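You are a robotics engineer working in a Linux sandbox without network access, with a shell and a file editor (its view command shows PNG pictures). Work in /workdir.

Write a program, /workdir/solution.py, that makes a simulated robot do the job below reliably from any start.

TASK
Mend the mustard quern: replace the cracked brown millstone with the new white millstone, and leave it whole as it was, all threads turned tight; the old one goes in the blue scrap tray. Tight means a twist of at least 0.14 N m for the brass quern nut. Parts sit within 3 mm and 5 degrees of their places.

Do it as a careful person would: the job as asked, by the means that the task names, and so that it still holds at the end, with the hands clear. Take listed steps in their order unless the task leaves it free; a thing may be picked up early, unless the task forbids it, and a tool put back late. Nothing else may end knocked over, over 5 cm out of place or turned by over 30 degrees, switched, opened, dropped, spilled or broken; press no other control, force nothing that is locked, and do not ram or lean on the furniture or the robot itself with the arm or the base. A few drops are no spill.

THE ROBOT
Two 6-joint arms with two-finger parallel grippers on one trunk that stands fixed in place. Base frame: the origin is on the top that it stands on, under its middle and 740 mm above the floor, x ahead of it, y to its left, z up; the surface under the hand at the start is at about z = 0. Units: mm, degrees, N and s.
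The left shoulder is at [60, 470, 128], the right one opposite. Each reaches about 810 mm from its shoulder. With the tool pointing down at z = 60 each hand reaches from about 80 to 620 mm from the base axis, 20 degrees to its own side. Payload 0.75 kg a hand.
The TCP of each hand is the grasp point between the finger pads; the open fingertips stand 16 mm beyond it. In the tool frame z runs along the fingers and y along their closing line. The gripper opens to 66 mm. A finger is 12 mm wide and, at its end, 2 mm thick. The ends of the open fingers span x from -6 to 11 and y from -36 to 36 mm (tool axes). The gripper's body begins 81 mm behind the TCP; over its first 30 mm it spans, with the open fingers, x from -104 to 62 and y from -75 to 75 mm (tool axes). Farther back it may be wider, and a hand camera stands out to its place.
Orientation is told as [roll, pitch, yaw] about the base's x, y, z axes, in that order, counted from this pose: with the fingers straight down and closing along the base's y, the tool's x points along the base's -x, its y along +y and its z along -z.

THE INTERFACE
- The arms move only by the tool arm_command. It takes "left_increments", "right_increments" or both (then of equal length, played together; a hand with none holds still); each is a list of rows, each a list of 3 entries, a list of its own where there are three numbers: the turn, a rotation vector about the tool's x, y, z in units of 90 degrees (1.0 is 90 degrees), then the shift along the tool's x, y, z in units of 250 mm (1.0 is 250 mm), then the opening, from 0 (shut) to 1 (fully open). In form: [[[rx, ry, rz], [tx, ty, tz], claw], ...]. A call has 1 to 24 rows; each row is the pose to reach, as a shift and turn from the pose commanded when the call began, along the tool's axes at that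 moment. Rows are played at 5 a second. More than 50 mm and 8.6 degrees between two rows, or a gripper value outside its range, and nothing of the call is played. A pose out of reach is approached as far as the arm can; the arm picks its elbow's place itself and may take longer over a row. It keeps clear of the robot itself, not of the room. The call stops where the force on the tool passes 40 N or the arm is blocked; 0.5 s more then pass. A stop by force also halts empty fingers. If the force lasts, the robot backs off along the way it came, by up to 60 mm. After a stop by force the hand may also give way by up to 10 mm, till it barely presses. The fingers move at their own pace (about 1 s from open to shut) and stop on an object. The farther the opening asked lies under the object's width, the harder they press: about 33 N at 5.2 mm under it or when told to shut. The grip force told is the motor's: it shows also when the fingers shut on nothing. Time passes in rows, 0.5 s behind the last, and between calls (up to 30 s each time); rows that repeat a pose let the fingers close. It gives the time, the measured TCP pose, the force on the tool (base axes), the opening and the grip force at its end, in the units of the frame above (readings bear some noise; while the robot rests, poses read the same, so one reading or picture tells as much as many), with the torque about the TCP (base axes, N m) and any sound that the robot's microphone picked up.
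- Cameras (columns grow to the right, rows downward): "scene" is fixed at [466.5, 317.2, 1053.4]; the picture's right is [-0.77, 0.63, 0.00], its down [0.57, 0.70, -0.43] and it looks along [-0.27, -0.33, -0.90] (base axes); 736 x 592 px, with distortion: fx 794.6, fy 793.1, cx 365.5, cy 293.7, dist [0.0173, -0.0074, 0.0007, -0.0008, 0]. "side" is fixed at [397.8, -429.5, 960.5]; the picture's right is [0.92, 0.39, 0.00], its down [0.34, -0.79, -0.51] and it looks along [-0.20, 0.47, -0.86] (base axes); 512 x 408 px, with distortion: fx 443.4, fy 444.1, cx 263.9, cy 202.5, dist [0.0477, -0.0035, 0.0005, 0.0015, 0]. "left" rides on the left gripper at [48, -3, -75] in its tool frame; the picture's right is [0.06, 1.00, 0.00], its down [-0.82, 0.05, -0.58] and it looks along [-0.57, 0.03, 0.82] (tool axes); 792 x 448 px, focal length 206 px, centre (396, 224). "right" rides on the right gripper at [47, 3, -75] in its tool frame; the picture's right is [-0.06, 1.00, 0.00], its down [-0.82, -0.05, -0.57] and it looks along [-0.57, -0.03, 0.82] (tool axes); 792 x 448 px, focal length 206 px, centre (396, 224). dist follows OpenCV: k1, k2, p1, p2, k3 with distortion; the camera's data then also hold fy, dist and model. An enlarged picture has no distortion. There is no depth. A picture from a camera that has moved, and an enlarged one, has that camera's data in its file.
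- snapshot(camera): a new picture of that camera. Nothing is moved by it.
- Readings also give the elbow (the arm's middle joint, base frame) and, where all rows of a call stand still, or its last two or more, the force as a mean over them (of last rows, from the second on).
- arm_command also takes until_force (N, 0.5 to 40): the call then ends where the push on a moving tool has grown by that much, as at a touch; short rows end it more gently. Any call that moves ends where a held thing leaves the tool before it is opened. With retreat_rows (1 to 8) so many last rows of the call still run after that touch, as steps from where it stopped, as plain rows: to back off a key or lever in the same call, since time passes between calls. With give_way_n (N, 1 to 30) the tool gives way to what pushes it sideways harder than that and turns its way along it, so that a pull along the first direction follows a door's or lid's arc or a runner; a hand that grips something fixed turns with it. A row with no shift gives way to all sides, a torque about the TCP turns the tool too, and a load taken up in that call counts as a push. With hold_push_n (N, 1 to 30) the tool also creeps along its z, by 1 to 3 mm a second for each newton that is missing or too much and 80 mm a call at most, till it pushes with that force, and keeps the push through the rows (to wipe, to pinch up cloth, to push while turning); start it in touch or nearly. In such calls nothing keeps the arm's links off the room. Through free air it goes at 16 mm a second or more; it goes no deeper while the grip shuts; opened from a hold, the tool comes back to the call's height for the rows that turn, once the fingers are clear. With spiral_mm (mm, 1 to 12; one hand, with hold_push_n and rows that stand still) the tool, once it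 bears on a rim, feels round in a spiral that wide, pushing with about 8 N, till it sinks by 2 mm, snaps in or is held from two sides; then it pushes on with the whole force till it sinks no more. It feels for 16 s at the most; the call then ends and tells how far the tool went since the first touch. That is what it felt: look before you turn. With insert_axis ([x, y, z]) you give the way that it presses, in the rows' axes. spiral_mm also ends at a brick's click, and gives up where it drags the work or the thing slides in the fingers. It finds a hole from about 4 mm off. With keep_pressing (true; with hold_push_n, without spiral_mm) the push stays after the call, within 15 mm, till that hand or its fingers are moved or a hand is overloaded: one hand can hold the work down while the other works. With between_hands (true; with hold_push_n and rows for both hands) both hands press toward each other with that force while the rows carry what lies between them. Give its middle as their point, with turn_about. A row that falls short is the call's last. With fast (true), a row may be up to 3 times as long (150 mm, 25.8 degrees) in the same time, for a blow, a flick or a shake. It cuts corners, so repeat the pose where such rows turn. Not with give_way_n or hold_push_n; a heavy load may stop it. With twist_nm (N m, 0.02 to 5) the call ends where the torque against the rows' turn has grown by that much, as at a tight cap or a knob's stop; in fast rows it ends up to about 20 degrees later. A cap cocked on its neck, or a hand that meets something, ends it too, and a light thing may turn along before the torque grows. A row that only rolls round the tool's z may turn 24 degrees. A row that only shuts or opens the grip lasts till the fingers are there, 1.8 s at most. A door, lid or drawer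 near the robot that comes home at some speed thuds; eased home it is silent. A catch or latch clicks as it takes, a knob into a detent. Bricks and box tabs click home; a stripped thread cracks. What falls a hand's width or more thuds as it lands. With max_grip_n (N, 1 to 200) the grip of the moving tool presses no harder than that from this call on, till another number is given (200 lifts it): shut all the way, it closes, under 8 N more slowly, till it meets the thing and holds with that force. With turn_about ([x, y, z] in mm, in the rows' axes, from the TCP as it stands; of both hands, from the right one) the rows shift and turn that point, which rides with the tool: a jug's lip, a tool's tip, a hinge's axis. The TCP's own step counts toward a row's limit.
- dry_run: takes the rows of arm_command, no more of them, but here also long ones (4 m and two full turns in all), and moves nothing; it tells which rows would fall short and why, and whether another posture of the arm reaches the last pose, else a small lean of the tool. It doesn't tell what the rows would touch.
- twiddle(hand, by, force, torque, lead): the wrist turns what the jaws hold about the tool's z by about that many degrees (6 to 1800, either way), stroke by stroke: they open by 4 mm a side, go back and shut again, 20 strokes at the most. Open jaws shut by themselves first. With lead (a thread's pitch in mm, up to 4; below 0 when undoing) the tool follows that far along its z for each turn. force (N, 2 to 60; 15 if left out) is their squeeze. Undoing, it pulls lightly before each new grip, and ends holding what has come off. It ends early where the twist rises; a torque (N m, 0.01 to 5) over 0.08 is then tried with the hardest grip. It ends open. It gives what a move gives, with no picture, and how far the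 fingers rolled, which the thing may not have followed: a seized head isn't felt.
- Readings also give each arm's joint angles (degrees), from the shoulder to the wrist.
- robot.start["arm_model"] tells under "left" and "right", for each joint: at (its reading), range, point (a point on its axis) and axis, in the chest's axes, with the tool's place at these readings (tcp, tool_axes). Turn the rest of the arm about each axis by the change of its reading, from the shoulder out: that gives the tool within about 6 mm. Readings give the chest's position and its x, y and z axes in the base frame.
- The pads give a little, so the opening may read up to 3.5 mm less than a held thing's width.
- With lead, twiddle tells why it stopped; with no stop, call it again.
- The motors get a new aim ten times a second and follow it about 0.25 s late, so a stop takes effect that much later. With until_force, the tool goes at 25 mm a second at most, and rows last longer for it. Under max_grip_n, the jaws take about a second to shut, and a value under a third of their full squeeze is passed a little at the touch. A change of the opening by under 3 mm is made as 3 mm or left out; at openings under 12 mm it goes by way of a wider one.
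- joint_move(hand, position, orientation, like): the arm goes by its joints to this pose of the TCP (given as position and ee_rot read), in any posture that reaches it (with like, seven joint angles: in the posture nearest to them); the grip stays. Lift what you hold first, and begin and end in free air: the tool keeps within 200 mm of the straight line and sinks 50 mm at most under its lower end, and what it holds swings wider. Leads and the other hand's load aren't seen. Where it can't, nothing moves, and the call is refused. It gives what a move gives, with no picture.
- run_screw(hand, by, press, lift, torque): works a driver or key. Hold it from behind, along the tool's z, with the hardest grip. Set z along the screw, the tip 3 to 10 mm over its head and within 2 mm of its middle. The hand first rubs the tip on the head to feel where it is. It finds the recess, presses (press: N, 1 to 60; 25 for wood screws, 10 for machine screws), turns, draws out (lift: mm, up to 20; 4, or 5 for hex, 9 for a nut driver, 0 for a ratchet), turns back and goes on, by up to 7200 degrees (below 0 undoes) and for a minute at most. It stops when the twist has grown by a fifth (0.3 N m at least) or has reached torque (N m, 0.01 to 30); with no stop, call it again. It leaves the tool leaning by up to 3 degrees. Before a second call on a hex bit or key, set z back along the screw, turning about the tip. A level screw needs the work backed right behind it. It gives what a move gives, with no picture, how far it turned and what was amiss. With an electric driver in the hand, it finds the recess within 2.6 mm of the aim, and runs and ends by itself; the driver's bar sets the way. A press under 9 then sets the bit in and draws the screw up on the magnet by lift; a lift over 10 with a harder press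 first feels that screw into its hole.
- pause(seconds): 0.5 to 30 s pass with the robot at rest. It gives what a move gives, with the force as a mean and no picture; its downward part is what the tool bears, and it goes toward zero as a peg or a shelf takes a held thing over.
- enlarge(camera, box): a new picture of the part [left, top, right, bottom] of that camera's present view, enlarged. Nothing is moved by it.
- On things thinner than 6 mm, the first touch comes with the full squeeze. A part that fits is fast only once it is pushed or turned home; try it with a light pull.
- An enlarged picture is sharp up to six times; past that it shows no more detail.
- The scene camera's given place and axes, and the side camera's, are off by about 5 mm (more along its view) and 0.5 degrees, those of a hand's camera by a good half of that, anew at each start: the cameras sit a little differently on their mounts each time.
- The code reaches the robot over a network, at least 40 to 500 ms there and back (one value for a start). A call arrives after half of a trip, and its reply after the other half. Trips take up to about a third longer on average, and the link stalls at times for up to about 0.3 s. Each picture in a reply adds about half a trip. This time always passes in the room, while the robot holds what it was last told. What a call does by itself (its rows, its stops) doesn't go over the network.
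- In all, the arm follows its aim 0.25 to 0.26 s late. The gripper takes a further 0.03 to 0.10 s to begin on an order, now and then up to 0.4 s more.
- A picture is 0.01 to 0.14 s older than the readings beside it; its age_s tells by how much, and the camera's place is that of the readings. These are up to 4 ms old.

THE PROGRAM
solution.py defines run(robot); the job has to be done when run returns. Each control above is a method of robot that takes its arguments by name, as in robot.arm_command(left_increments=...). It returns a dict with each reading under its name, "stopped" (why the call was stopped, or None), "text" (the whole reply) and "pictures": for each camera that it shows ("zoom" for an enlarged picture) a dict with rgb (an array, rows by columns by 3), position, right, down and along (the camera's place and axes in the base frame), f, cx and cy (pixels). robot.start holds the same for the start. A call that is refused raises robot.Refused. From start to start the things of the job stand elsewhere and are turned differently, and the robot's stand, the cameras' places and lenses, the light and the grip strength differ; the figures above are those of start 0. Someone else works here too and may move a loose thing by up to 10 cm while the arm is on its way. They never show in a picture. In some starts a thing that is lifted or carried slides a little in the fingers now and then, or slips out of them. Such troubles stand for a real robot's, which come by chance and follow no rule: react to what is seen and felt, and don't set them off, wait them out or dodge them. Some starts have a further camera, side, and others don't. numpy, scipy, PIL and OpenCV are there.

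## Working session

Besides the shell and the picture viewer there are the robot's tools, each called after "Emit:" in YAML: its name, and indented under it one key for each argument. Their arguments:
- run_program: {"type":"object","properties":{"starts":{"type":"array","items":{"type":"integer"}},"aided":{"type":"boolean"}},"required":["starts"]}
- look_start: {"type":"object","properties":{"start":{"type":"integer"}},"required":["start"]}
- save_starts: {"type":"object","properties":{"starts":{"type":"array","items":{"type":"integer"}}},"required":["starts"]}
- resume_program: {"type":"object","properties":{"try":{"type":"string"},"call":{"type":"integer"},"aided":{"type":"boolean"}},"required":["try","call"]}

Start 0 reads:
time_s: 0.0
left_position: [396.6, 469.9, 284.4]
left_ee_rot: [0.1, 0.8, -0.1]
left_contact_force: [-0.1, -0.7, 0.3]
left_ft_torque: [-0.03, 0.06, -0.03]
left_gripper_width: 66.0
left_gripper_force: 0.1
left_joint angles: [0.1, -2.9, 0.0, 82.7, -0.1, 101.1, 0.0]
left_elbow: [103.9, 470.0, 430.9]
right_position: [321.3, -267.1, 291.4]
right_ee_rot: [-0.4, 0.6, 0.2]
right_contact_force: [0.7, -0.4, -0.4]
right_ft_torque: [0.02, -0.04, 0.01]
right_gripper_width: 66.0
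right_gripper_force: 0.0
right_joint angles: [37.8, -3.7, 0.0, 82.2, 0.1, 102.3, 37.6]
right_elbow: [91.0, -446.0, 431.1]
chest position: [0.0, 0.1, 128.0]
chest axes: [[1.0, 0.0, 0.0], [0.0, 1.0, 0.0], [0.0, 0.0, 1.0]]
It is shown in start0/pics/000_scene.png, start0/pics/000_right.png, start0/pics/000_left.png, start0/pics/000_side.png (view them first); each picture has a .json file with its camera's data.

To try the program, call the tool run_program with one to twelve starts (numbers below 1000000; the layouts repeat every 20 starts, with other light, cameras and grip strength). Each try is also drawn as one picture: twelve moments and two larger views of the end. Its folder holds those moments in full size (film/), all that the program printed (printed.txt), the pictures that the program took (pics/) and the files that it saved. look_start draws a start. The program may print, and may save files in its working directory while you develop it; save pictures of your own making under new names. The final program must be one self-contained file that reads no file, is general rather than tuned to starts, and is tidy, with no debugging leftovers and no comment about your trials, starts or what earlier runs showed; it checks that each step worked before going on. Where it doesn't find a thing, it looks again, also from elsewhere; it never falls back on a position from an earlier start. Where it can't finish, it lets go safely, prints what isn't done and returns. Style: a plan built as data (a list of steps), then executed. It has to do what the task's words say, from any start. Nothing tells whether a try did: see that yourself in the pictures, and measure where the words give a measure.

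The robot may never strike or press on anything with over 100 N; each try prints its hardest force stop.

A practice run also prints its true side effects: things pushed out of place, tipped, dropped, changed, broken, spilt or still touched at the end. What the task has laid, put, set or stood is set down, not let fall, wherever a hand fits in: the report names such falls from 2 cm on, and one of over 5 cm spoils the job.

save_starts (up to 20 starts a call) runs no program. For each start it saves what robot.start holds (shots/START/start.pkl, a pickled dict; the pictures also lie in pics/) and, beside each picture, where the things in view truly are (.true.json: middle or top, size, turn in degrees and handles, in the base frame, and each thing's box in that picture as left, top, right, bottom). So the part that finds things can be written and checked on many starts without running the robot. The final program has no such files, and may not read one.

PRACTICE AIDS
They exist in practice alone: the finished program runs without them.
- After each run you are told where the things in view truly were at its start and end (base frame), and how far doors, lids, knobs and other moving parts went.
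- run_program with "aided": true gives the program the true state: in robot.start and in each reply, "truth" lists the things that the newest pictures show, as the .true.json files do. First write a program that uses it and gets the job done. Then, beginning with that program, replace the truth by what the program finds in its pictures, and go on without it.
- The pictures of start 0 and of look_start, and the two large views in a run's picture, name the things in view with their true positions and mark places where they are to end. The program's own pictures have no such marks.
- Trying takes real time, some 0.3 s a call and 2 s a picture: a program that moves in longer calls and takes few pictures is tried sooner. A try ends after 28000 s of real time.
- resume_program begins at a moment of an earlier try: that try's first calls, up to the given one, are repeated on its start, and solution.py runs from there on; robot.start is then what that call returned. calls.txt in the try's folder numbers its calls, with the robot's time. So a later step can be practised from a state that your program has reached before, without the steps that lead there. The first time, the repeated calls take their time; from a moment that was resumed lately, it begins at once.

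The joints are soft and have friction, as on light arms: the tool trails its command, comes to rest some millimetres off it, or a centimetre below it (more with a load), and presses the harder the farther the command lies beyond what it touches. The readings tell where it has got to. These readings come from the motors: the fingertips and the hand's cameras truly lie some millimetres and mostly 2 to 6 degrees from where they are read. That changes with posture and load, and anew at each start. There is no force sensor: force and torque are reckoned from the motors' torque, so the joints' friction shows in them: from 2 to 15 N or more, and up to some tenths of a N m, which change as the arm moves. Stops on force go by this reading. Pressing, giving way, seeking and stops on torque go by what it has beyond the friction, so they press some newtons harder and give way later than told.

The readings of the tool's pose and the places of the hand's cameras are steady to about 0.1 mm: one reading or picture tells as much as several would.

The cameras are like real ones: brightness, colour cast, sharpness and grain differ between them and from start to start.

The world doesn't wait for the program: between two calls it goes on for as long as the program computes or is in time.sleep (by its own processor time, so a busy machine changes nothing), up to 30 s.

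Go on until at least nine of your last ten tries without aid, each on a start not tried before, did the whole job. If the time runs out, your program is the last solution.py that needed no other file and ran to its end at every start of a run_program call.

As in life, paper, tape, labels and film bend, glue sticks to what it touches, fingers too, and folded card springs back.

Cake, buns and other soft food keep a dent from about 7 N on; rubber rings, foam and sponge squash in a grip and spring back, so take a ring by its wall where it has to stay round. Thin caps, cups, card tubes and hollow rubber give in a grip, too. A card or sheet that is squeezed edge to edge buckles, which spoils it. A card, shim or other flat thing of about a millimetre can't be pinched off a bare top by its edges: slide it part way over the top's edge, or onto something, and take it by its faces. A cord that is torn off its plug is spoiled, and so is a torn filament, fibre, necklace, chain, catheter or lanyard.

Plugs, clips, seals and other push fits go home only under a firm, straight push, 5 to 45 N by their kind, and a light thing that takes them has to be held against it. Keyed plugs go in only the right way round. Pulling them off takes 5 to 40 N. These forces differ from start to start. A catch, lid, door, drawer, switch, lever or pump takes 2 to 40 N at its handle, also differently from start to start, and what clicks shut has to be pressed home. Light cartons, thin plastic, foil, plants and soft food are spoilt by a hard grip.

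```bash
cd /workdir && ls -laR . | head -50 && cat start0/pics/*.json && nproc && free -g && python3 -c "import cv2, scipy, numpy; print(cv2.__version__, scipy.__version__, numpy.__version__)"; pip list 2>/dev/null
```

```text
.:
total 16
drwxr-xr-x  4 agent agent 4096 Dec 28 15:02 .
drwxr-xr-x 22 root  root  4096 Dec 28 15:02 ..
drwxr-xr-x  2 agent agent 4096 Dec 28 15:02 pics
drwxr-xr-x  3 agent agent 4096 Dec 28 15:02 start0

./pics:
total 8
drwxr-xr-x 2 agent agent 4096 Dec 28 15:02 .
drwxr-xr-x 4 agent agent 4096 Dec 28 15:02 ..

./start0:
total 12
drwxr-xr-x 3 agent agent 4096 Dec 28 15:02 .
drwxr-xr-x 4 agent agent 4096 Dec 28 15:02 ..
drwxr-xr-x 2 agent agent 4096 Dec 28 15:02 pics

./start0/pics:
total 1748
drwxr-xr-x 2 agent agent   4096 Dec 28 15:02 .
drwxr-xr-x 3 agent agent   4096 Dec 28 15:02 ..
-rw-r--r-- 1 agent agent    193 Jan  1  1970 000_left.json
-rw-r--r-- 1 agent agent 381234 Jan  1  1970 000_left.png
-rw-r--r-- 1 agent agent    197 Jan  1  1970 000_right.json
-rw-r--r-- 1 agent agent 423851 Jan  1  1970 000_right.png
-rw-r--r-- 1 agent agent    275 Jan  1  1970 000_scene.json
-rw-r--r-- 1 agent agent 636516 Jan  1  1970 000_scene.png
-rw-r--r-- 1 agent agent    271 Jan  1  1970 000_side.json
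-rw-r--r-- 1 agent agent 314869 Jan  1  1970 000_side.png
{"position": [349.7, 466.6, 359.5], "right": [-0.0583, 0.9983, 0.0021], "down": [0.8244, 0.047, 0.5641], "along": [0.563, 0.0347, -0.8257], "f": 206.4, "cx": 396.0, "cy": 224.0, "age_s": 0.048}{"position": [274.1, -263.9, 367.0], "right": [0.0562, 0.9984, -0.0083], "down": [0.8236, -0.0417, 0.5656], "along": [0.5644, -0.0387, -0.8246], "f": 206.4, "cx": 396.0, "cy": 224.0, "age_s": 0.05}{"position": [466.5, 317.2, 1053.4], "right": [-0.7741, 0.6331, 0.0], "down": [0.5721, 0.6995, -0.4283], "along": [-0.2711, -0.3315, -0.9037], "f": 794.6, "cx": 365.5, "cy": 293.7, "fy": 793.1, "dist": [0.0173, -0.0074, 0.0007, -0.0008, 0], "model": "radial", "age_s": 0.025}{"position": [397.8, -429.5, 960.5], "right": [0.9203, 0.3912, 0.0], "down": [0.3358, -0.79, -0.5131], "along": [-0.2007, 0.4722, -0.8584], "f": 443.4, "cx": 263.9, "cy": 202.5, "fy": 444.1, "dist": [0.0477, -0.0035, 0.0005, 0.0015, 0], "model": "radial", "age_s": 0.052}2
               total        used        free      shared  buff/cache   available
Mem:               3           0           3           0           0           3
Swap:              0           0           0
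4.12.0 1.16.1 2.3.5
```

View /workdir/start0/pics/000_scene.png

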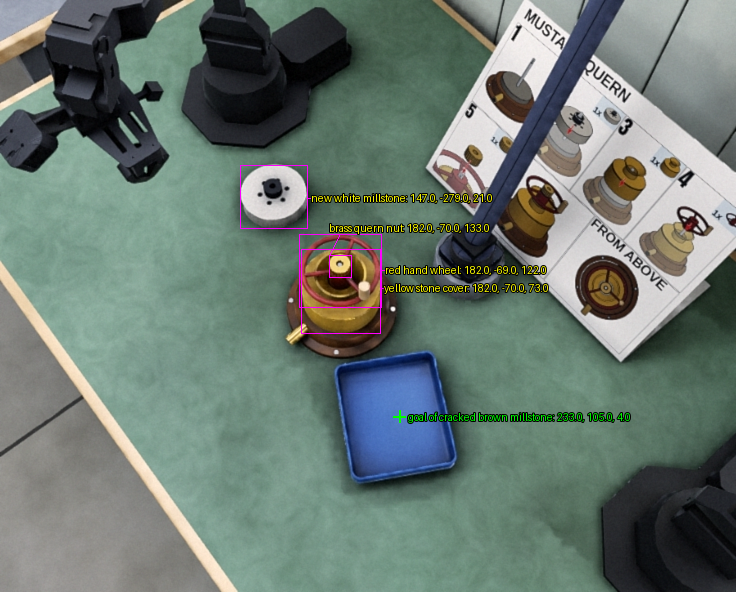

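View /workdir/start0/pics/000_right.png

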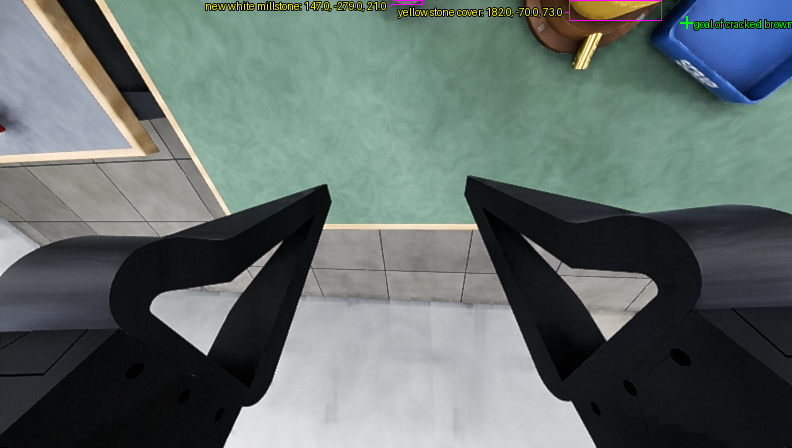

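View /workdir/start0/pics/000_left.png

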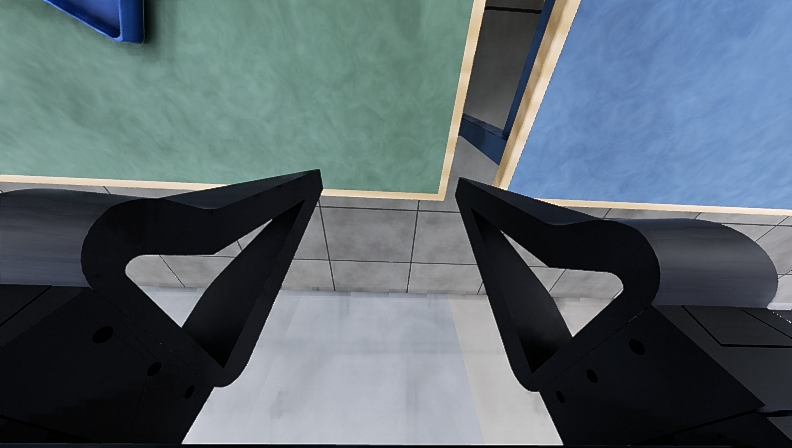

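View /workdir/start0/pics/000_side.png

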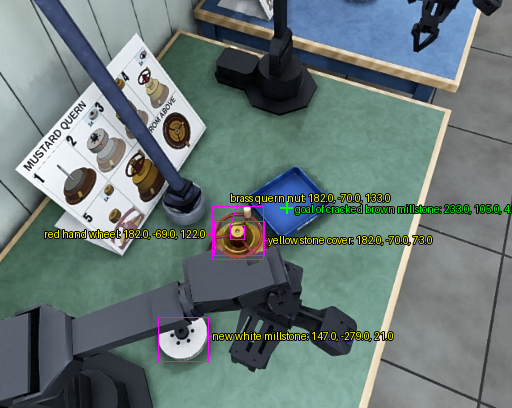

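Emit:
save_starts:
  starts: [0,1,2,3,4,5,6,7,8,9,10,11,12,13,14,15,16,17,18,19]

```text
shots/0: start.pkl, pics/000_scene.true.json, pics/000_right.true.json, pics/000_left.true.json, pics/000_side.true.json
shots/1: start.pkl, pics/000_scene.true.json, pics/000_right.true.json, pics/000_left.true.json, pics/000_side.true.json
shots/2: start.pkl, pics/000_scene.true.json, pics/000_right.true.json, pics/000_left.true.json, pics/000_side.true.json
shots/3: start.pkl, pics/000_scene.true.json, pics/000_right.true.json, pics/000_left.true.json, pics/000_side.true.json
shots/4: start.pkl, pics/000_scene.true.json, pics/000_right.true.json, pics/000_left.true.json, pics/000_side.true.json
shots/5: start.pkl, pics/000_scene.true.json, pics/000_right.true.json, pics/000_left.true.json, pics/000_side.true.json
shots/6: start.pkl, pics/000_scene.true.json, pics/000_right.true.json, pics/000_left.true.json, pics/000_side.true.json
shots/7: start.pkl, pics/000_scene.true.json, pics/000_right.true.json, pics/000_left.true.json, pics/000_side.true.json
shots/8: start.pkl, pics/000_scene.true.json, pics/000_right.true.json, pics/000_left.true.json, pics/000_side.true.json
shots/9: start.pkl, pics/000_scene.true.json, pics/000_right.true.json, pics/000_left.true.json, pics/000_side.true.json
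shots/10: start.pkl, pics/000_scene.true.json, pics/000_right.true.json, pics/000_left.true.json, pics/000_side.true.json
shots/11: start.pkl, pics/000_scene.true.json, pics/000_right.true.json, pics/000_left.true.json, pics/000_side.true.json
shots/12: start.pkl, pics/000_scene.true.json, pics/000_right.true.json, pics/000_left.true.json, pics/000_side.true.json
shots/13: start.pkl, pics/000_scene.true.json, pics/000_right.true.json, pics/000_left.true.json, pics/000_side.true.json
shots/14: start.pkl, pics/000_scene.true.json, pics/000_right.true.json, pics/000_left.true.json, pics/000_side.true.json
shots/15: start.pkl, pics/000_scene.true.json, pics/000_right.true.json, pics/000_left.true.json, pics/000_side.true.json
shots/16: start.pkl, pics/000_scene.true.json, pics/000_right.true.json, pics/000_left.true.json, pics/000_side.true.json
shots/17: start.pkl, pics/000_scene.true.json, pics/000_right.true.json, pics/000_left.true.json, pics/000_side.true.json
shots/18: start.pkl, pics/000_scene.true.json, pics/000_right.true.json, pics/000_left.true.json, pics/000_side.true.json
shots/19: start.pkl, pics/000_scene.true.json, pics/000_right.true.json, pics/000_left.true.json, pics/000_side.true.json
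```

```bash
cd /workdir && ls -R shots | head -40; cat shots/0/pics/*true.json
```

```text
shots:
0
1
10
11
12
13
14
15
16
17
18
19
2
3
4
5
6
7
8
9

shots/0:
pics
start.pkl

shots/0/pics:
000_left.json
000_left.png
000_left.true.json
000_right.json
000_right.png
000_right.true.json
000_scene.json
000_scene.png
000_scene.true.json
000_side.json
000_side.png
000_side.true.json

{"time_s": 0.0, "things": [{"name": "new white millstone", "centre": [147.0, -279.0, 21.0], "size": [100.0, 100.0, 42.0], "yaw": 156.0, "tilt": 0, "foot_top_z": [0.0, 42.0]}, {"name": "yellow stone cover", "centre": [182.0, -70.0, 73.0], "size": [109.0, 109.0, 76.0], "yaw": 90.0, "tilt": 0, "foot_top_z": [35.0, 111.0]}, {"name": "red hand wheel", "centre": [182.0, -69.0, 122.0], "size": [112.0, 110.0, 64.0], "yaw": 90.0, "tilt": 0, "foot_top_z": [90.0, 154.0]}, {"name": "brass quern nut", "centre": [182.0, -70.0, 133.0], "size": [28.0, 28.0, 14.0], "yaw": 90.0, "tilt": 0, "foot_top_z": [126.0, 140.0]}, {"name": "quern scrap", "top": [233.0, 105.0, 4.0], "size": [154.0, 134.0], "yaw": 60.0}]}{"time_s": 0.0, "things": [{"name": "new white millstone", "centre": [147.0, -279.0, 21.0], "size": [100.0, 100.0, 42.0], "yaw": 156.0, "tilt": 0, "foot_top_z": [0.0, 42.0], "box": [393, 0, 422, 4]}, {"name": "yellow stone cover", "centre": [182.0, -70.0, 73.0], "size": [109.0, 109.0, 76.0], "yaw": 90.0, "tilt": 0, "foot_top_z": [35.0, 111.0], "box": [569, 0, 661, 20]}, {"name": "red hand wheel", "centre": [182.0, -69.0, 122.0], "size": [112.0, 110.0, 64.0], "yaw": 90.0, "tilt": 0, "foot_top_z": [90.0, 154.0]}, {"name": "brass quern nut", "centre": [182.0, -70.0, 133.0], "size": [28.0, 28.0, 14.0], "yaw": 90.0, "tilt": 0, "foot_top_z": [126.0, 140.0]}, {"name": "quern scrap", "top": [233.0, 105.0, 4.0], "size":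 [154.0, 134.0], "yaw": 60.0}]}{"time_s": 0.0, "things": [{"name": "new white millstone", "centre": [147.0, -279.0, 21.0], "size": [100.0, 100.0, 42.0], "yaw": 156.0, "tilt": 0, "foot_top_z": [0.0, 42.0], "box": [240, 165, 307, 228]}, {"name": "yellow stone cover", "centre": [182.0, -70.0, 73.0], "size": [109.0, 109.0, 76.0], "yaw": 90.0, "tilt": 0, "foot_top_z": [35.0, 111.0], "box": [301, 249, 380, 333]}, {"name": "red hand wheel", "centre": [182.0, -69.0, 122.0], "size": [112.0, 110.0, 64.0], "yaw": 90.0, "tilt": 0, "foot_top_z": [90.0, 154.0], "box": [299, 234, 381, 307]}, {"name": "brass quern nut", "centre": [182.0, -70.0, 133.0], "size": [28.0, 28.0, 14.0], "yaw": 90.0, "tilt": 0, "foot_top_z": [126.0, 140.0], "box": [329, 255, 351, 277]}, {"name": "quern scrap", "top": [233.0, 105.0, 4.0], "size": [154.0, 134.0], "yaw": 60.0}]}{"time_s": 0.0, "things": [{"name": "new white millstone", "centre": [147.0, -279.0, 21.0], "size": [100.0, 100.0, 42.0], "yaw": 156.0, "tilt": 0, "foot_top_z": [0.0, 42.0], "box": [158, 317, 208, 361]}, {"name": "yellow stone cover", "centre": [182.0, -70.0, 73.0], "size": [109.0, 109.0, 76.0], "yaw": 90.0, "tilt": 0, "foot_top_z": [35.0, 111.0], "box": [214, 221, 264, 255]}, {"name": "red hand wheel", "centre": [182.0, -69.0, 122.0], "size": [112.0, 110.0, 64.0], "yaw": 90.0, "tilt": 0, "foot_top_z": [90.0, 154.0], "box": [212, 206, 263, 259]}, {"name": "brass quern nut", "centre": [182.0, -70.0, 133.0], "size": [28.0, 28.0, 14.0], "yaw": 90.0, "tilt": 0, "foot_top_z": [126.0, 140.0], "box": [230, 225, 244, 239]}, {"name": "quern scrap", "top": [233.0, 105.0, 4.0], "size": [154.0, 134.0], "yaw": 60.0}]}
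```

```bash
cd /workdir && cat > /tmp/a.py <<'E'
import json,pickle,numpy as np,cv2
for s in range(20):
    d=pickle.load(open(f'shots/{s}/start.pkl','rb'))
    t=json.load(open(f'shots/{s}/pics/000_scene.true.json'))
    print(s,d['left_position'],d['right_position'],d['chest position'],[ (k,v['rgb'].shape,v['position']) for k,v in d['pictures'].items() if k in('scene','side')])
    for x in t['things']:
        print('    ',x['name'],x.get('centre',x.get('top')),x['size'],x['yaw'],x.get('foot_top_z'))
d=pickle.load(open('shots/0/start.pkl','rb'))
for k,v in d.items():
    if k!='pictures': print(k,v)
print({k:v for k,v in d['pictures']['scene'].items() if k!='rgb'})
for j in range(4):
    ims=[cv2.resize(cv2.imread(f'shots/{s}/pics/000_scene.png'),(736,592)) for s in range(j*6,min(20,j*6+6))]
    while len(ims)<6: ims.append(ims[0]*0)
    cv2.imwrite(f'/tmp/m{j}.png',np.vstack([np.hstack(ims[:3]),np.hstack(ims[3:])]))
E
python3 /tmp/a.py
```

```text
0 [396.6, 469.9, 284.4] [321.3, -267.1, 291.4] [0.0, 0.1, 128.0] [('scene', (592, 736, 3), array([ 466.5,  317.2, 1053.4])), ('side', (408, 512, 3), array([ 397.8, -429.5,  960.5]))]
     new white millstone [147.0, -279.0, 21.0] [100.0, 100.0, 42.0] 156.0 [0.0, 42.0]
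     yellow stone cover [182.0, -70.0, 73.0] [109.0, 109.0, 76.0] 90.0 [35.0, 111.0]
     red hand wheel [182.0, -69.0, 122.0] [112.0, 110.0, 64.0] 90.0 [90.0, 154.0]
     brass quern nut [182.0, -70.0, 133.0] [28.0, 28.0, 14.0] 90.0 [126.0, 140.0]
     quern scrap [233.0, 105.0, 4.0] [154.0, 134.0] 60.0 None
1 [280.3, 68.6, 289.5] [293.1, -197.4, 291.2] [0.1, 0.0, 128.0] [('scene', (592, 736, 3), array([ 387.8,  120.8, 1012. ])), ('side', (408, 512, 3), array([ -32.2,  547.7, 1176.9]))]
     new white millstone [349.0, 152.0, 21.0] [100.0, 100.0, 42.0] -33.0 [0.0, 42.0]
     yellow stone cover [268.0, -80.0, 73.0] [109.0, 109.0, 76.0] -90.0 [35.0, 111.0]
     red hand wheel [268.0, -81.0, 122.0] [112.0, 110.0, 64.0] -90.0 [90.0, 154.0]
     brass quern nut [268.0, -80.0, 133.0] [28.0, 28.0, 14.0] -90.0 [126.0, 140.0]
     cracked brown millstone [268.0, -80.0, 69.0] [100.0, 100.0, 42.0] -90.0 [48.0, 90.0]
     quern scrap [312.0, -268.0, 4.0] [154.0, 134.0] -67.0 None
     blue scrap tray [312.0, -268.0, 15.0] [160.0, 140.0, 30.0] -67.0 [0.0, 30.0]
     quern leaflet [579.0, -53.0, 133.0] [420.0, 193.0, 265.0] -99.0 [0.0, 265.0]
2 [328.9, 257.8, 291.0] [285.1, -48.8, 289.9] [0.0, -0.0, 128.0] [('scene', (592, 736, 3), array([ -70.9, -150.9,  990.2])), ('side', (408, 512, 3), array([-340.4,  452.5,  670.6]))]
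     new white millstone [290.0, 202.0, 21.0] [100.0, 100.0, 42.0] -172.0 [0.0, 42.0]
     yellow stone cover [218.0, 70.0, 73.0] [109.0, 109.0, 76.0] -90.0 [35.0, 111.0]
     red hand wheel [218.0, 69.0, 122.0] [112.0, 110.0, 64.0] -90.0 [90.0, 154.0]
     brass quern nut [218.0, 70.0, 133.0] [28.0, 28.0, 14.0] -90.0 [126.0, 140.0]
     cracked brown millstone [218.0, 70.0, 69.0] [100.0, 100.0, 42.0] -90.0 [48.0, 90.0]
     quern scrap [185.0, -180.0, 4.0] [154.0, 134.0] -110.0 None
     quern leaflet [483.0, 86.0, 133.0] [420.0, 193.0, 265.0] -88.0 [0.0, 265.0]
     blue scrap tray [185.0, -180.0, 15.0] [160.0, 140.0, 30.0] -110.0 [0.0, 30.0]
3 [312.8, 165.0, 290.6] [278.6, -76.1, 289.8] [0.1, 0.1, 128.0] [('scene', (592, 736, 3), array([-82.3, 138.2, 997.2])), ('side', (408, 512, 3), array([-733.7,  738.9, 1293.9]))]
     new white millstone [218.0, 174.0, 21.0] [100.0, 100.0, 42.0] 178.0 [0.0, 42.0]
     yellow stone cover [168.0, 20.0, 73.0] [109.0, 109.0, 76.0] -90.0 [35.0, 111.0]
     red hand wheel [168.0, 19.0, 122.0] [112.0, 110.0, 64.0] -90.0 [90.0, 154.0]
     brass quern nut [168.0, 20.0, 133.0] [28.0, 28.0, 14.0] -90.0 [126.0, 140.0]
     cracked brown millstone [168.0, 20.0, 69.0] [100.0, 100.0, 42.0] -90.0 [48.0, 90.0]
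     quern scrap [197.0, -165.0, 4.0] [154.0, 134.0] -77.0 None
     quern leaflet [444.0, -103.0, 133.0] [420.0, 193.0, 265.0] -88.0 [0.0, 265.0]
     blue scrap tray [197.0, -165.0, 15.0] [160.0, 140.0, 30.0] -77.0 [0.0, 30.0]
4 [397.0, 470.8, 285.7] [305.0, -286.1, 291.7] [0.0, 0.0, 128.0] [('scene', (592, 736, 3), array([ 336.5,  -64.2, 1075.3])), ('side', (408, 512, 3), array([497.1, 542.5, 916.7]))]
     new white millstone [35.0, -167.0, 21.0] [100.0, 100.0, 42.0] 101.0 [0.0, 42.0]
     yellow stone cover [182.0, -70.0, 73.0] [109.0, 109.0, 76.0] 90.0 [35.0, 111.0]
     red hand wheel [182.0, -69.0, 122.0] [112.0, 110.0, 64.0] 90.0 [90.0, 154.0]
     brass quern nut [182.0, -70.0, 133.0] [28.0, 28.0, 14.0] 90.0 [126.0, 140.0]
     cracked brown millstone [182.0, -70.0, 69.0] [100.0, 100.0, 42.0] 90.0 [48.0, 90.0]
     quern scrap [248.0, 138.0, 4.0] [154.0, 134.0] 91.0 None
5 [275.9, 83.9, 289.7] [300.6, -185.2, 290.7] [-0.1, 0.2, 127.8] [('scene', (592, 736, 3), array([ 615.8,  -61.6, 1338.1])), ('side', (408, 512, 3), array([-239.2, -372.6,  847.1]))]
     new white millstone [7.0, -184.0, 21.0] [100.0, 100.0, 42.0] 152.0 [0.0, 42.0]
     yellow stone cover [132.0, -20.0, 73.0] [109.0, 109.0, 76.0] 90.0 [35.0, 111.0]
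     red hand wheel [132.0, -19.0, 122.0] [112.0, 110.0, 64.0] 90.0 [90.0, 154.0]
     brass quern nut [132.0, -20.0, 133.0] [28.0, 28.0, 14.0] 90.0 [126.0, 140.0]
     cracked brown millstone [132.0, -20.0, 69.0] [100.0, 100.0, 42.0] 90.0 [48.0, 90.0]
     quern scrap [246.0, 202.0, 4.0] [154.0, 134.0] 95.0 None
     blue scrap tray [246.0, 202.0, 15.0] [160.0, 140.0, 30.0] 95.0 [0.0, 30.0]
6 [300.5, 186.2, 291.0] [300.7, -469.9, 325.4] [-0.0, 0.1, 128.1] [('scene', (592, 736, 3), array([ 331.9,   -1.6, 1088.9])), ('side', (408, 512, 3), array([ 681.6, -460.3,  808.7]))]
     new white millstone [126.0, -197.0, 21.0] [100.0, 100.0, 42.0] 79.0 [0.0, 42.0]
     yellow stone cover [132.0, 30.0, 73.0] [109.0, 109.0, 76.0] 90.0 [35.0, 111.0]
     red hand wheel [132.0, 31.0, 122.0] [112.0, 110.0, 64.0] 90.0 [90.0, 154.0]
     brass quern nut [132.0, 30.0, 133.0] [28.0, 28.0, 14.0] 90.0 [126.0, 140.0]
     cracked brown millstone [132.0, 30.0, 69.0] [100.0, 100.0, 42.0] 90.0 [48.0, 90.0]
     quern scrap [83.0, 235.0, 4.0] [154.0, 134.0] 87.0 None
     blue scrap tray [83.0, 235.0, 15.0] [160.0, 140.0, 30.0] 87.0 [0.0, 30.0]
7 [296.4, 192.9, 290.8] [300.6, -469.9, 325.1] [0.0, -0.1, 127.9] [('scene', (592, 736, 3), array([ 424.4,  -78.6, 1083.1])), ('side', (408, 512, 3), array([-146.8,  479.1,  856.8]))]
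     new white millstone [167.0, -207.0, 21.0] [100.0, 100.0, 42.0] -41.0 [0.0, 42.0]
     yellow stone cover [132.0, 30.0, 73.0] [109.0, 109.0, 76.0] 90.0 [35.0, 111.0]
     red hand wheel [132.0, 31.0, 122.0] [112.0, 110.0, 64.0] 90.0 [90.0, 154.0]
     brass quern nut [132.0, 30.0, 133.0] [28.0, 28.0, 14.0] 90.0 [126.0, 140.0]
     cracked brown millstone [132.0, 30.0, 69.0] [100.0, 100.0, 42.0] 90.0 [48.0, 90.0]
     quern scrap [72.0, 237.0, 4.0] [154.0, 134.0] 101.0 None
     blue scrap tray [72.0, 237.0, 15.0] [160.0, 140.0, 30.0] 101.0 [0.0, 30.0]
8 [316.4, 157.1, 290.4] [271.7, -98.3, 290.6] [-0.0, 0.0, 128.0] [('scene', (592, 736, 3), array([  29.9,   43.7, 1037.1])), ('side', (408, 512, 3), array([-381.7, -492.4, 1127.7]))]
     new white millstone [308.0, 224.0, 21.0] [100.0, 100.0, 42.0] -36.0 [0.0, 42.0]
     yellow stone cover [168.0, 20.0, 73.0] [109.0, 109.0, 76.0] -90.0 [35.0, 111.0]
     red hand wheel [168.0, 19.0, 122.0] [112.0, 110.0, 64.0] -90.0 [90.0, 154.0]
     brass quern nut [168.0, 20.0, 133.0] [28.0, 28.0, 14.0] -90.0 [126.0, 140.0]
     cracked brown millstone [168.0, 20.0, 69.0] [100.0, 100.0, 42.0] -90.0 [48.0, 90.0]
     quern scrap [293.0, -185.0, 4.0] [154.0, 134.0] -76.0 None
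     blue scrap tray [293.0, -185.0, 15.0] [160.0, 140.0, 30.0] -76.0 [0.0, 30.0]
     quern leaflet [536.0, -33.0, 133.0] [420.0, 193.0, 265.0] -100.0 [0.0, 265.0]
9 [271.8, 96.9, 289.9] [304.3, -178.5, 290.5] [-0.0, 0.0, 127.8] [('scene', (592, 736, 3), array([ 109. ,  -14. , 1020.2])), ('side', (408, 512, 3), array([-412.6,  448. , 1055.3]))]
     new white millstone [255.0, 183.0, 21.0] [100.0, 100.0, 42.0] -106.0 [0.0, 42.0]
     yellow stone cover [218.0, -30.0, 73.0] [109.0, 109.0, 76.0] -90.0 [35.0, 111.0]
     red hand wheel [218.0, -31.0, 122.0] [112.0, 110.0, 64.0] -90.0 [90.0, 154.0]
     brass quern nut [218.0, -30.0, 133.0] [28.0, 28.0, 14.0] -90.0 [126.0, 140.0]
     cracked brown millstone [218.0, -30.0, 69.0] [100.0, 100.0, 42.0] -90.0 [48.0, 90.0]
     quern scrap [243.0, -224.0, 4.0] [154.0, 134.0] -109.0 None
     blue scrap tray [243.0, -224.0, 15.0] [160.0, 140.0, 30.0] -109.0 [0.0, 30.0]
     quern leaflet [529.0, -40.0, 133.0] [420.0, 193.0, 265.0] -70.0 [0.0, 265.0]
10 [265.2, 114.6, 290.2] [266.7, -111.3, 289.9] [-0.1, 0.0, 127.9] [('scene', (592, 736, 3), array([-168.2,   98.8, 1388.9])), ('side', (408, 512, 3), array([-192.3, -506.2,  802. ]))]
     new white millstone [164.0, 179.0, 21.0] [100.0, 100.0, 42.0] 97.0 [0.0, 42.0]
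     yellow stone cover [268.0, 20.0, 73.0] [109.0, 109.0, 76.0] -90.0 [35.0, 111.0]
     red hand wheel [268.0, 19.0, 122.0] [112.0, 110.0, 64.0] -90.0 [90.0, 154.0]
     brass quern nut [268.0, 20.0, 133.0] [28.0, 28.0, 14.0] -90.0 [126.0, 140.0]
     cracked brown millstone [268.0, 20.0, 69.0] [100.0, 100.0, 42.0] -90.0 [48.0, 90.0]
     quern scrap [278.0, -178.0, 4.0] [154.0, 134.0] -91.0 None
     blue scrap tray [278.0, -178.0, 15.0] [160.0, 140.0, 30.0] -91.0 [0.0, 30.0]
     quern leaflet [526.0, 138.0, 133.0] [420.0, 193.0, 265.0] -102.0 [0.0, 265.0]
11 [397.0, 470.8, 285.2] [295.6, -193.9, 291.0] [0.1, 0.1, 127.9] [('scene', (592, 736, 3), array([-122.7,   36.3, 1048.4])), ('side', (408, 512, 3), array([-338.8,  611.5,  661.3]))]
     new white millstone [212.0, 221.0, 21.0] [100.0, 100.0, 42.0] -50.0 [0.0, 42.0]
     yellow stone cover [268.0, -80.0, 73.0] [109.0, 109.0, 76.0] -90.0 [35.0, 111.0]
     red hand wheel [268.0, -81.0, 122.0] [112.0, 110.0, 64.0] -90.0 [90.0, 154.0]
     brass quern nut [268.0, -80.0, 133.0] [28.0, 28.0, 14.0] -90.0 [126.0, 140.0]
     cracked brown millstone [268.0, -80.0, 69.0] [100.0, 100.0, 42.0] -90.0 [48.0, 90.0]
     quern scrap [230.0, -239.0, 4.0] [154.0, 134.0] -95.0 None
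     blue scrap tray [230.0, -239.0, 15.0] [160.0, 140.0, 30.0] -95.0 [0.0, 30.0]
     quern leaflet [565.0, -31.0, 133.0] [420.0, 193.0, 265.0] -76.0 [0.0, 265.0]
12 [306.3, 177.1, 316.8] [270.7, -99.7, 290.4] [-0.2, 0.1, 128.0] [('scene', (592, 736, 3), array([ 383. ,  247.6, 1035.5])), ('side', (408, 512, 3), array([390.4, 987.8, 947.6]))]
     new white millstone [72.0, -245.0, 21.0] [100.0, 100.0, 42.0] 3.0 [0.0, 42.0]
     yellow stone cover [182.0, 30.0, 73.0] [109.0, 109.0, 76.0] 90.0 [35.0, 111.0]
     red hand wheel [182.0, 31.0, 122.0] [112.0, 110.0, 64.0] 90.0 [90.0, 154.0]
     brass quern nut [182.0, 30.0, 133.0] [28.0, 28.0, 14.0] 90.0 [126.0, 140.0]
     cracked brown millstone [182.0, 30.0, 69.0] [100.0, 100.0, 42.0] 90.0 [48.0, 90.0]
     quern scrap [217.0, 269.0, 4.0] [154.0, 134.0] 122.0 None
     blue scrap tray [217.0, 269.0, 15.0] [160.0, 140.0, 30.0] 122.0 [0.0, 30.0]
13 [309.8, 281.3, 291.8] [284.8, -48.6, 289.7] [0.1, 0.2, 128.0] [('scene', (592, 736, 3), array([ 508.9,   -7.8, 1032.4])), ('side', (408, 512, 3), array([ 387.3, -626.2, 1203.5]))]
     new white millstone [306.0, -140.0, 21.0] [100.0, 100.0, 42.0] -83.0 [0.0, 42.0]
     yellow stone cover [132.0, 30.0, 73.0] [109.0, 109.0, 76.0] 90.0 [35.0, 111.0]
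     red hand wheel [132.0, 31.0, 122.0] [112.0, 110.0, 64.0] 90.0 [90.0, 154.0]
     brass quern nut [132.0, 30.0, 133.0] [28.0, 28.0, 14.0] 90.0 [126.0, 140.0]
     cracked brown millstone [132.0, 30.0, 69.0] [100.0, 100.0, 42.0] 90.0 [48.0, 90.0]
     quern scrap [61.0, 244.0, 4.0] [154.0, 134.0] 62.0 None
     blue scrap tray [61.0, 244.0, 15.0] [160.0, 140.0, 30.0] 62.0 [0.0, 30.0]
14 [397.4, 469.9, 286.0] [331.6, -341.7, 292.0] [0.0, 0.2, 128.2] [('scene', (592, 736, 3), array([ -46.7,   55.2, 1101.1])), ('side', (408, 512, 3), array([-325. ,  762.5, 1125.7]))]
     new white millstone [254.0, 104.0, 21.0] [100.0, 100.0, 42.0] 120.0 [0.0, 42.0]
     yellow stone cover [268.0, -80.0, 73.0] [109.0, 109.0, 76.0] -90.0 [35.0, 111.0]
     red hand wheel [268.0, -81.0, 122.0] [112.0, 110.0, 64.0] -90.0 [90.0, 154.0]
     brass quern nut [268.0, -80.0, 133.0] [28.0, 28.0, 14.0] -90.0 [126.0, 140.0]
     cracked brown millstone [268.0, -80.0, 69.0] [100.0, 100.0, 42.0] -90.0 [48.0, 90.0]
     quern scrap [210.0, -274.0, 4.0] [154.0, 134.0] -95.0 None
     blue scrap tray [210.0, -274.0, 15.0] [160.0, 140.0, 30.0] -95.0 [0.0, 30.0]
15 [396.9, 470.2, 286.1] [286.8, -205.6, 291.3] [0.1, 0.3, 128.1] [('scene', (592, 736, 3), array([ 290.9,   33.2, 1134.4])), ('side', (408, 512, 3), array([-363.9,  432.4,  834.6]))]
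     new white millstone [249.0, 217.0, 21.0] [100.0, 100.0, 42.0] 61.0 [0.0, 42.0]
     yellow stone cover [268.0, -80.0, 73.0] [109.0, 109.0, 76.0] -90.0 [35.0, 111.0]
     red hand wheel [268.0, -81.0, 122.0] [112.0, 110.0, 64.0] -90.0 [90.0, 154.0]
     brass quern nut [268.0, -80.0, 133.0] [28.0, 28.0, 14.0] -90.0 [126.0, 140.0]
     cracked brown millstone [268.0, -80.0, 69.0] [100.0, 100.0, 42.0] -90.0 [48.0, 90.0]
     quern scrap [219.0, -261.0, 4.0] [154.0, 134.0] -70.0 None
     blue scrap tray [219.0, -261.0, 15.0] [160.0, 140.0, 30.0] -70.0 [0.0, 30.0]
     quern leaflet [504.0, -93.0, 133.0] [420.0, 193.0, 265.0] -78.0 [0.0, 265.0]
16 [277.4, 79.9, 290.0] [303.7, -180.4, 291.0] [0.2, 0.0, 128.1] [('scene', (592, 736, 3), array([ 360. ,  -73.6, 1052.7])), ('side', (408, 512, 3), array([-251.5,  258.4,  911.1]))]
     new white millstone [102.0, -261.0, 21.0] [100.0, 100.0, 42.0] -50.0 [0.0, 42.0]
     yellow stone cover [132.0, -20.0, 73.0] [109.0, 109.0, 76.0] 90.0 [35.0, 111.0]
     red hand wheel [132.0, -19.0, 122.0] [112.0, 110.0, 64.0] 90.0 [90.0, 154.0]
     brass quern nut [132.0, -20.0, 133.0] [28.0, 28.0, 14.0] 90.0 [126.0, 140.0]
     cracked brown millstone [132.0, -20.0, 69.0] [100.0, 100.0, 42.0] 90.0 [48.0, 90.0]
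     quern scrap [195.0, 169.0, 4.0] [154.0, 134.0] 123.0 None
     blue scrap tray [195.0, 169.0, 15.0] [160.0, 140.0, 30.0] 123.0 [0.0, 30.0]
17 [396.9, 470.6, 285.6] [285.8, -208.2, 291.0] [0.0, -0.1, 128.1] [('scene', (592, 736, 3), array([  48.5,   97.6, 1149.8])), ('side', (408, 512, 3), array([465.2, 579.8, 925.2]))]
     new white millstone [123.0, -280.0, 21.0] [100.0, 100.0, 42.0] 55.0 [0.0, 42.0]
     yellow stone cover [132.0, -20.0, 73.0] [109.0, 109.0, 76.0] 90.0 [35.0, 111.0]
     red hand wheel [132.0, -19.0, 122.0] [112.0, 110.0, 64.0] 90.0 [90.0, 154.0]
     brass quern nut [132.0, -20.0, 133.0] [28.0, 28.0, 14.0] 90.0 [126.0, 140.0]
     cracked brown millstone [132.0, -20.0, 69.0] [100.0, 100.0, 42.0] 90.0 [48.0, 90.0]
     quern scrap [67.0, 224.0, 4.0] [154.0, 134.0] 68.0 None
18 [301.1, 470.3, 325.1] [289.9, -202.3, 324.4] [-0.0, 0.1, 128.0] [('scene', (592, 736, 3), array([ -88.9,  -23.9, 1097.8])), ('side', (408, 512, 3), array([-269.7,  573.7,  842.9]))]
     new white millstone [278.0, 152.0, 21.0] [100.0, 100.0, 42.0] -147.0 [0.0, 42.0]
     yellow stone cover [268.0, -80.0, 73.0] [109.0, 109.0, 76.0] -90.0 [35.0, 111.0]
     red hand wheel [268.0, -81.0, 122.0] [112.0, 110.0, 64.0] -90.0 [90.0, 154.0]
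     brass quern nut [268.0, -80.0, 133.0] [28.0, 28.0, 14.0] -90.0 [126.0, 140.0]
     cracked brown millstone [268.0, -80.0, 69.0] [100.0, 100.0, 42.0] -90.0 [48.0, 90.0]
     quern scrap [142.0, -258.0, 4.0] [154.0, 134.0] -99.0 None
     blue scrap tray [142.0, -258.0, 15.0] [160.0, 140.0, 30.0] -99.0 [0.0, 30.0]
     quern leaflet [510.0, 34.0, 133.0] [420.0, 193.0, 265.0] -76.0 [0.0, 265.0]
19 [270.8, 99.5, 290.2] [274.4, -88.9, 290.1] [0.0, 0.1, 128.0] [('scene', (592, 736, 3), array([-101.8,  132.7, 1035.6])), ('side', (408, 512, 3), array([-294.5, -516.5,  747.2]))]
     new white millstone [137.0, 125.0, 21.0] [100.0, 100.0, 42.0] -80.0 [0.0, 42.0]
     yellow stone cover [268.0, 20.0, 73.0] [109.0, 109.0, 76.0] -90.0 [35.0, 111.0]
     red hand wheel [268.0, 19.0, 122.0] [112.0, 110.0, 64.0] -90.0 [90.0, 154.0]
     brass quern nut [268.0, 20.0, 133.0] [28.0, 28.0, 14.0] -90.0 [126.0, 140.0]
     cracked brown millstone [268.0, 20.0, 69.0] [100.0, 100.0, 42.0] -90.0 [48.0, 90.0]
     quern scrap [231.0, -174.0, 4.0] [154.0, 134.0] -111.0 None
     blue scrap tray [231.0, -174.0, 15.0] [160.0, 140.0, 30.0] -111.0 [0.0, 30.0]
     quern leaflet [570.0, 64.0, 133.0] [420.0, 193.0, 265.0] -110.0 [0.0, 265.0]
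stopped None
text time_s: 0.0
left_position: [396.6, 469.9, 284.4]
left_ee_rot: [0.1, 0.8, -0.1]
left_contact_force: [-0.1, -0.7, 0.3]
left_ft_torque: [-0.03, 0.06, -0.03]
left_gripper_width: 66.0
left_gripper_force: 0.1
left_joint angles: [0.1, -2.9, 0.0, 82.7, -0.1, 101.1, 0.0]
left_elbow: [103.9, 470.0, 430.9]
right_position: [321.3, -267.1, 291.4]
right_ee_rot: [-0.4, 0.6, 0.2]
right_contact_force: [0.7, -0.4, -0.4]
right_ft_torque: [0.02, -0.04, 0.01]
right_gripper_width: 66.0
right_gripper_force: 0.0
right_joint angles: [37.8, -3.7, 0.0, 82.2, 0.1, 102.3, 37.6]
right_elbow: [91.0, -446.0, 431.1]
chest position: [0.0, 0.1, 128.0]
chest axes: [[1.0, 0.0, 0.0], [0.0, 1.0, 0.0], [0.0, 0.0, 1.0]]
time_s 0.0
left_position [396.6, 469.9, 284.4]
left_ee_rot [0.1, 0.8, -0.1]
left_contact_force [-0.1, -0.7, 0.3]
left_ft_torque [-0.03, 0.06, -0.03]
left_gripper_width 66.0
left_gripper_force 0.1
left_joint angles [0.1, -2.9, 0.0, 82.7, -0.1, 101.1, 0.0]
left_elbow [103.9, 470.0, 430.9]
right_position [321.3, -267.1, 291.4]
right_ee_rot [-0.4, 0.6, 0.2]
right_contact_force [0.7, -0.4, -0.4]
right_ft_torque [0.02, -0.04, 0.01]
right_gripper_width 66.0
right_gripper_force 0.0
right_joint angles [37.8, -3.7, 0.0, 82.2, 0.1, 102.3, 37.6]
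right_elbow [91.0, -446.0, 431.1]
chest position [0.0, 0.1, 128.0]
chest axes [[1.0, 0.0, 0.0], [0.0, 1.0, 0.0], [0.0, 0.0, 1.0]]
arm_model {'left': {'at': [0.09, -2.91, 0.01, 82.65, -0.1, 101.08, -0.04], 'range': [[-175.0, 175.0], [-104.0, 70.0], [0.0, 0.0], [2.0, 178.0], [-175.0, 175.0], [-105.0, 126.0], [-175.0, 175.0]], 'point': [[60.0, 470.0, -48.0], [60.0, 470.0, 0.0], [60.0, 470.0, 0.0], [104.2, 469.9, 302.7], [301.0, 469.6, 338.3], [399.4, 469.5, 356.1], [397.9, 469.6, 251.4]], 'axis': [[0.0, 0.0, -1.0], [0.0016, 1.0, 0.0], [0.0, 0.0, 0.0], [0.0016, 1.0, 0.0], [-0.984, 0.0016, -0.1782], [0.0013, 1.0, 0.0017], [0.0142, -0.0017, 0.9999]], 'slides': [False, False, False, False, False, False, False], 'tcp': [396.7, 469.8, 156.4], 'tool_axes': [[-0.9999, 0.0012, 0.0134], [0.0013, 1.0, 0.0017], [-0.0134, 0.0017, -0.9999]]}, 'right': {'at': [37.82, -3.75, 0.0, 82.22, 0.11, 102.32, 37.59], 'range': [[-175.0, 175.0], [-104.0, 70.0], [0.0, 0.0], [2.0, 178.0], [-175.0, 175.0], [-105.0, 126.0], [-175.0, 175.0]], 'point': [[60.0, -470.0, -48.0], [60.0, -470.0, 0.0], [60.0, -470.0, 0.0], [91.4, -445.6, 303.3], [246.2, -325.4, 343.2], [323.6, -265.3, 363.2], [322.4, -266.1, 258.5]], 'axis': [[0.0, 0.0, 1.0], [-0.6132, 0.7899, 0.0], [0.0, 0.0, 0.0], [-0.6132, 0.7899, 0.0], [0.774, 0.6008, 0.1998], [-0.6135, 0.7897, 0.0018], [-0.012, -0.007, -0.9999]], 'slides': [False, False, False, False, False, False, False], 'tcp': [321.3, -266.8, 163.5], 'tool_axes': [[-0.9999, -0.0035, 0.0113], [-0.0036, 1.0, -0.007], [-0.0112, -0.007, -0.9999]]}}
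{'position': array([ 466.5,  317.2, 1053.4]), 'right': array([-0.7741,  0.6331,  0.    ]), 'down': array([ 0.5721,  0.6995, -0.4283]), 'along': array([-0.2711, -0.3315, -0.9037]), 'f': 794.6, 'cx': 365.5, 'cy': 293.7, 'fy': 793.1, 'dist': array([ 0.0173, -0.0074,  0.0007, -0.0008,  0.    ]), 'model': 'radial', 'age_s': 0.025}
```

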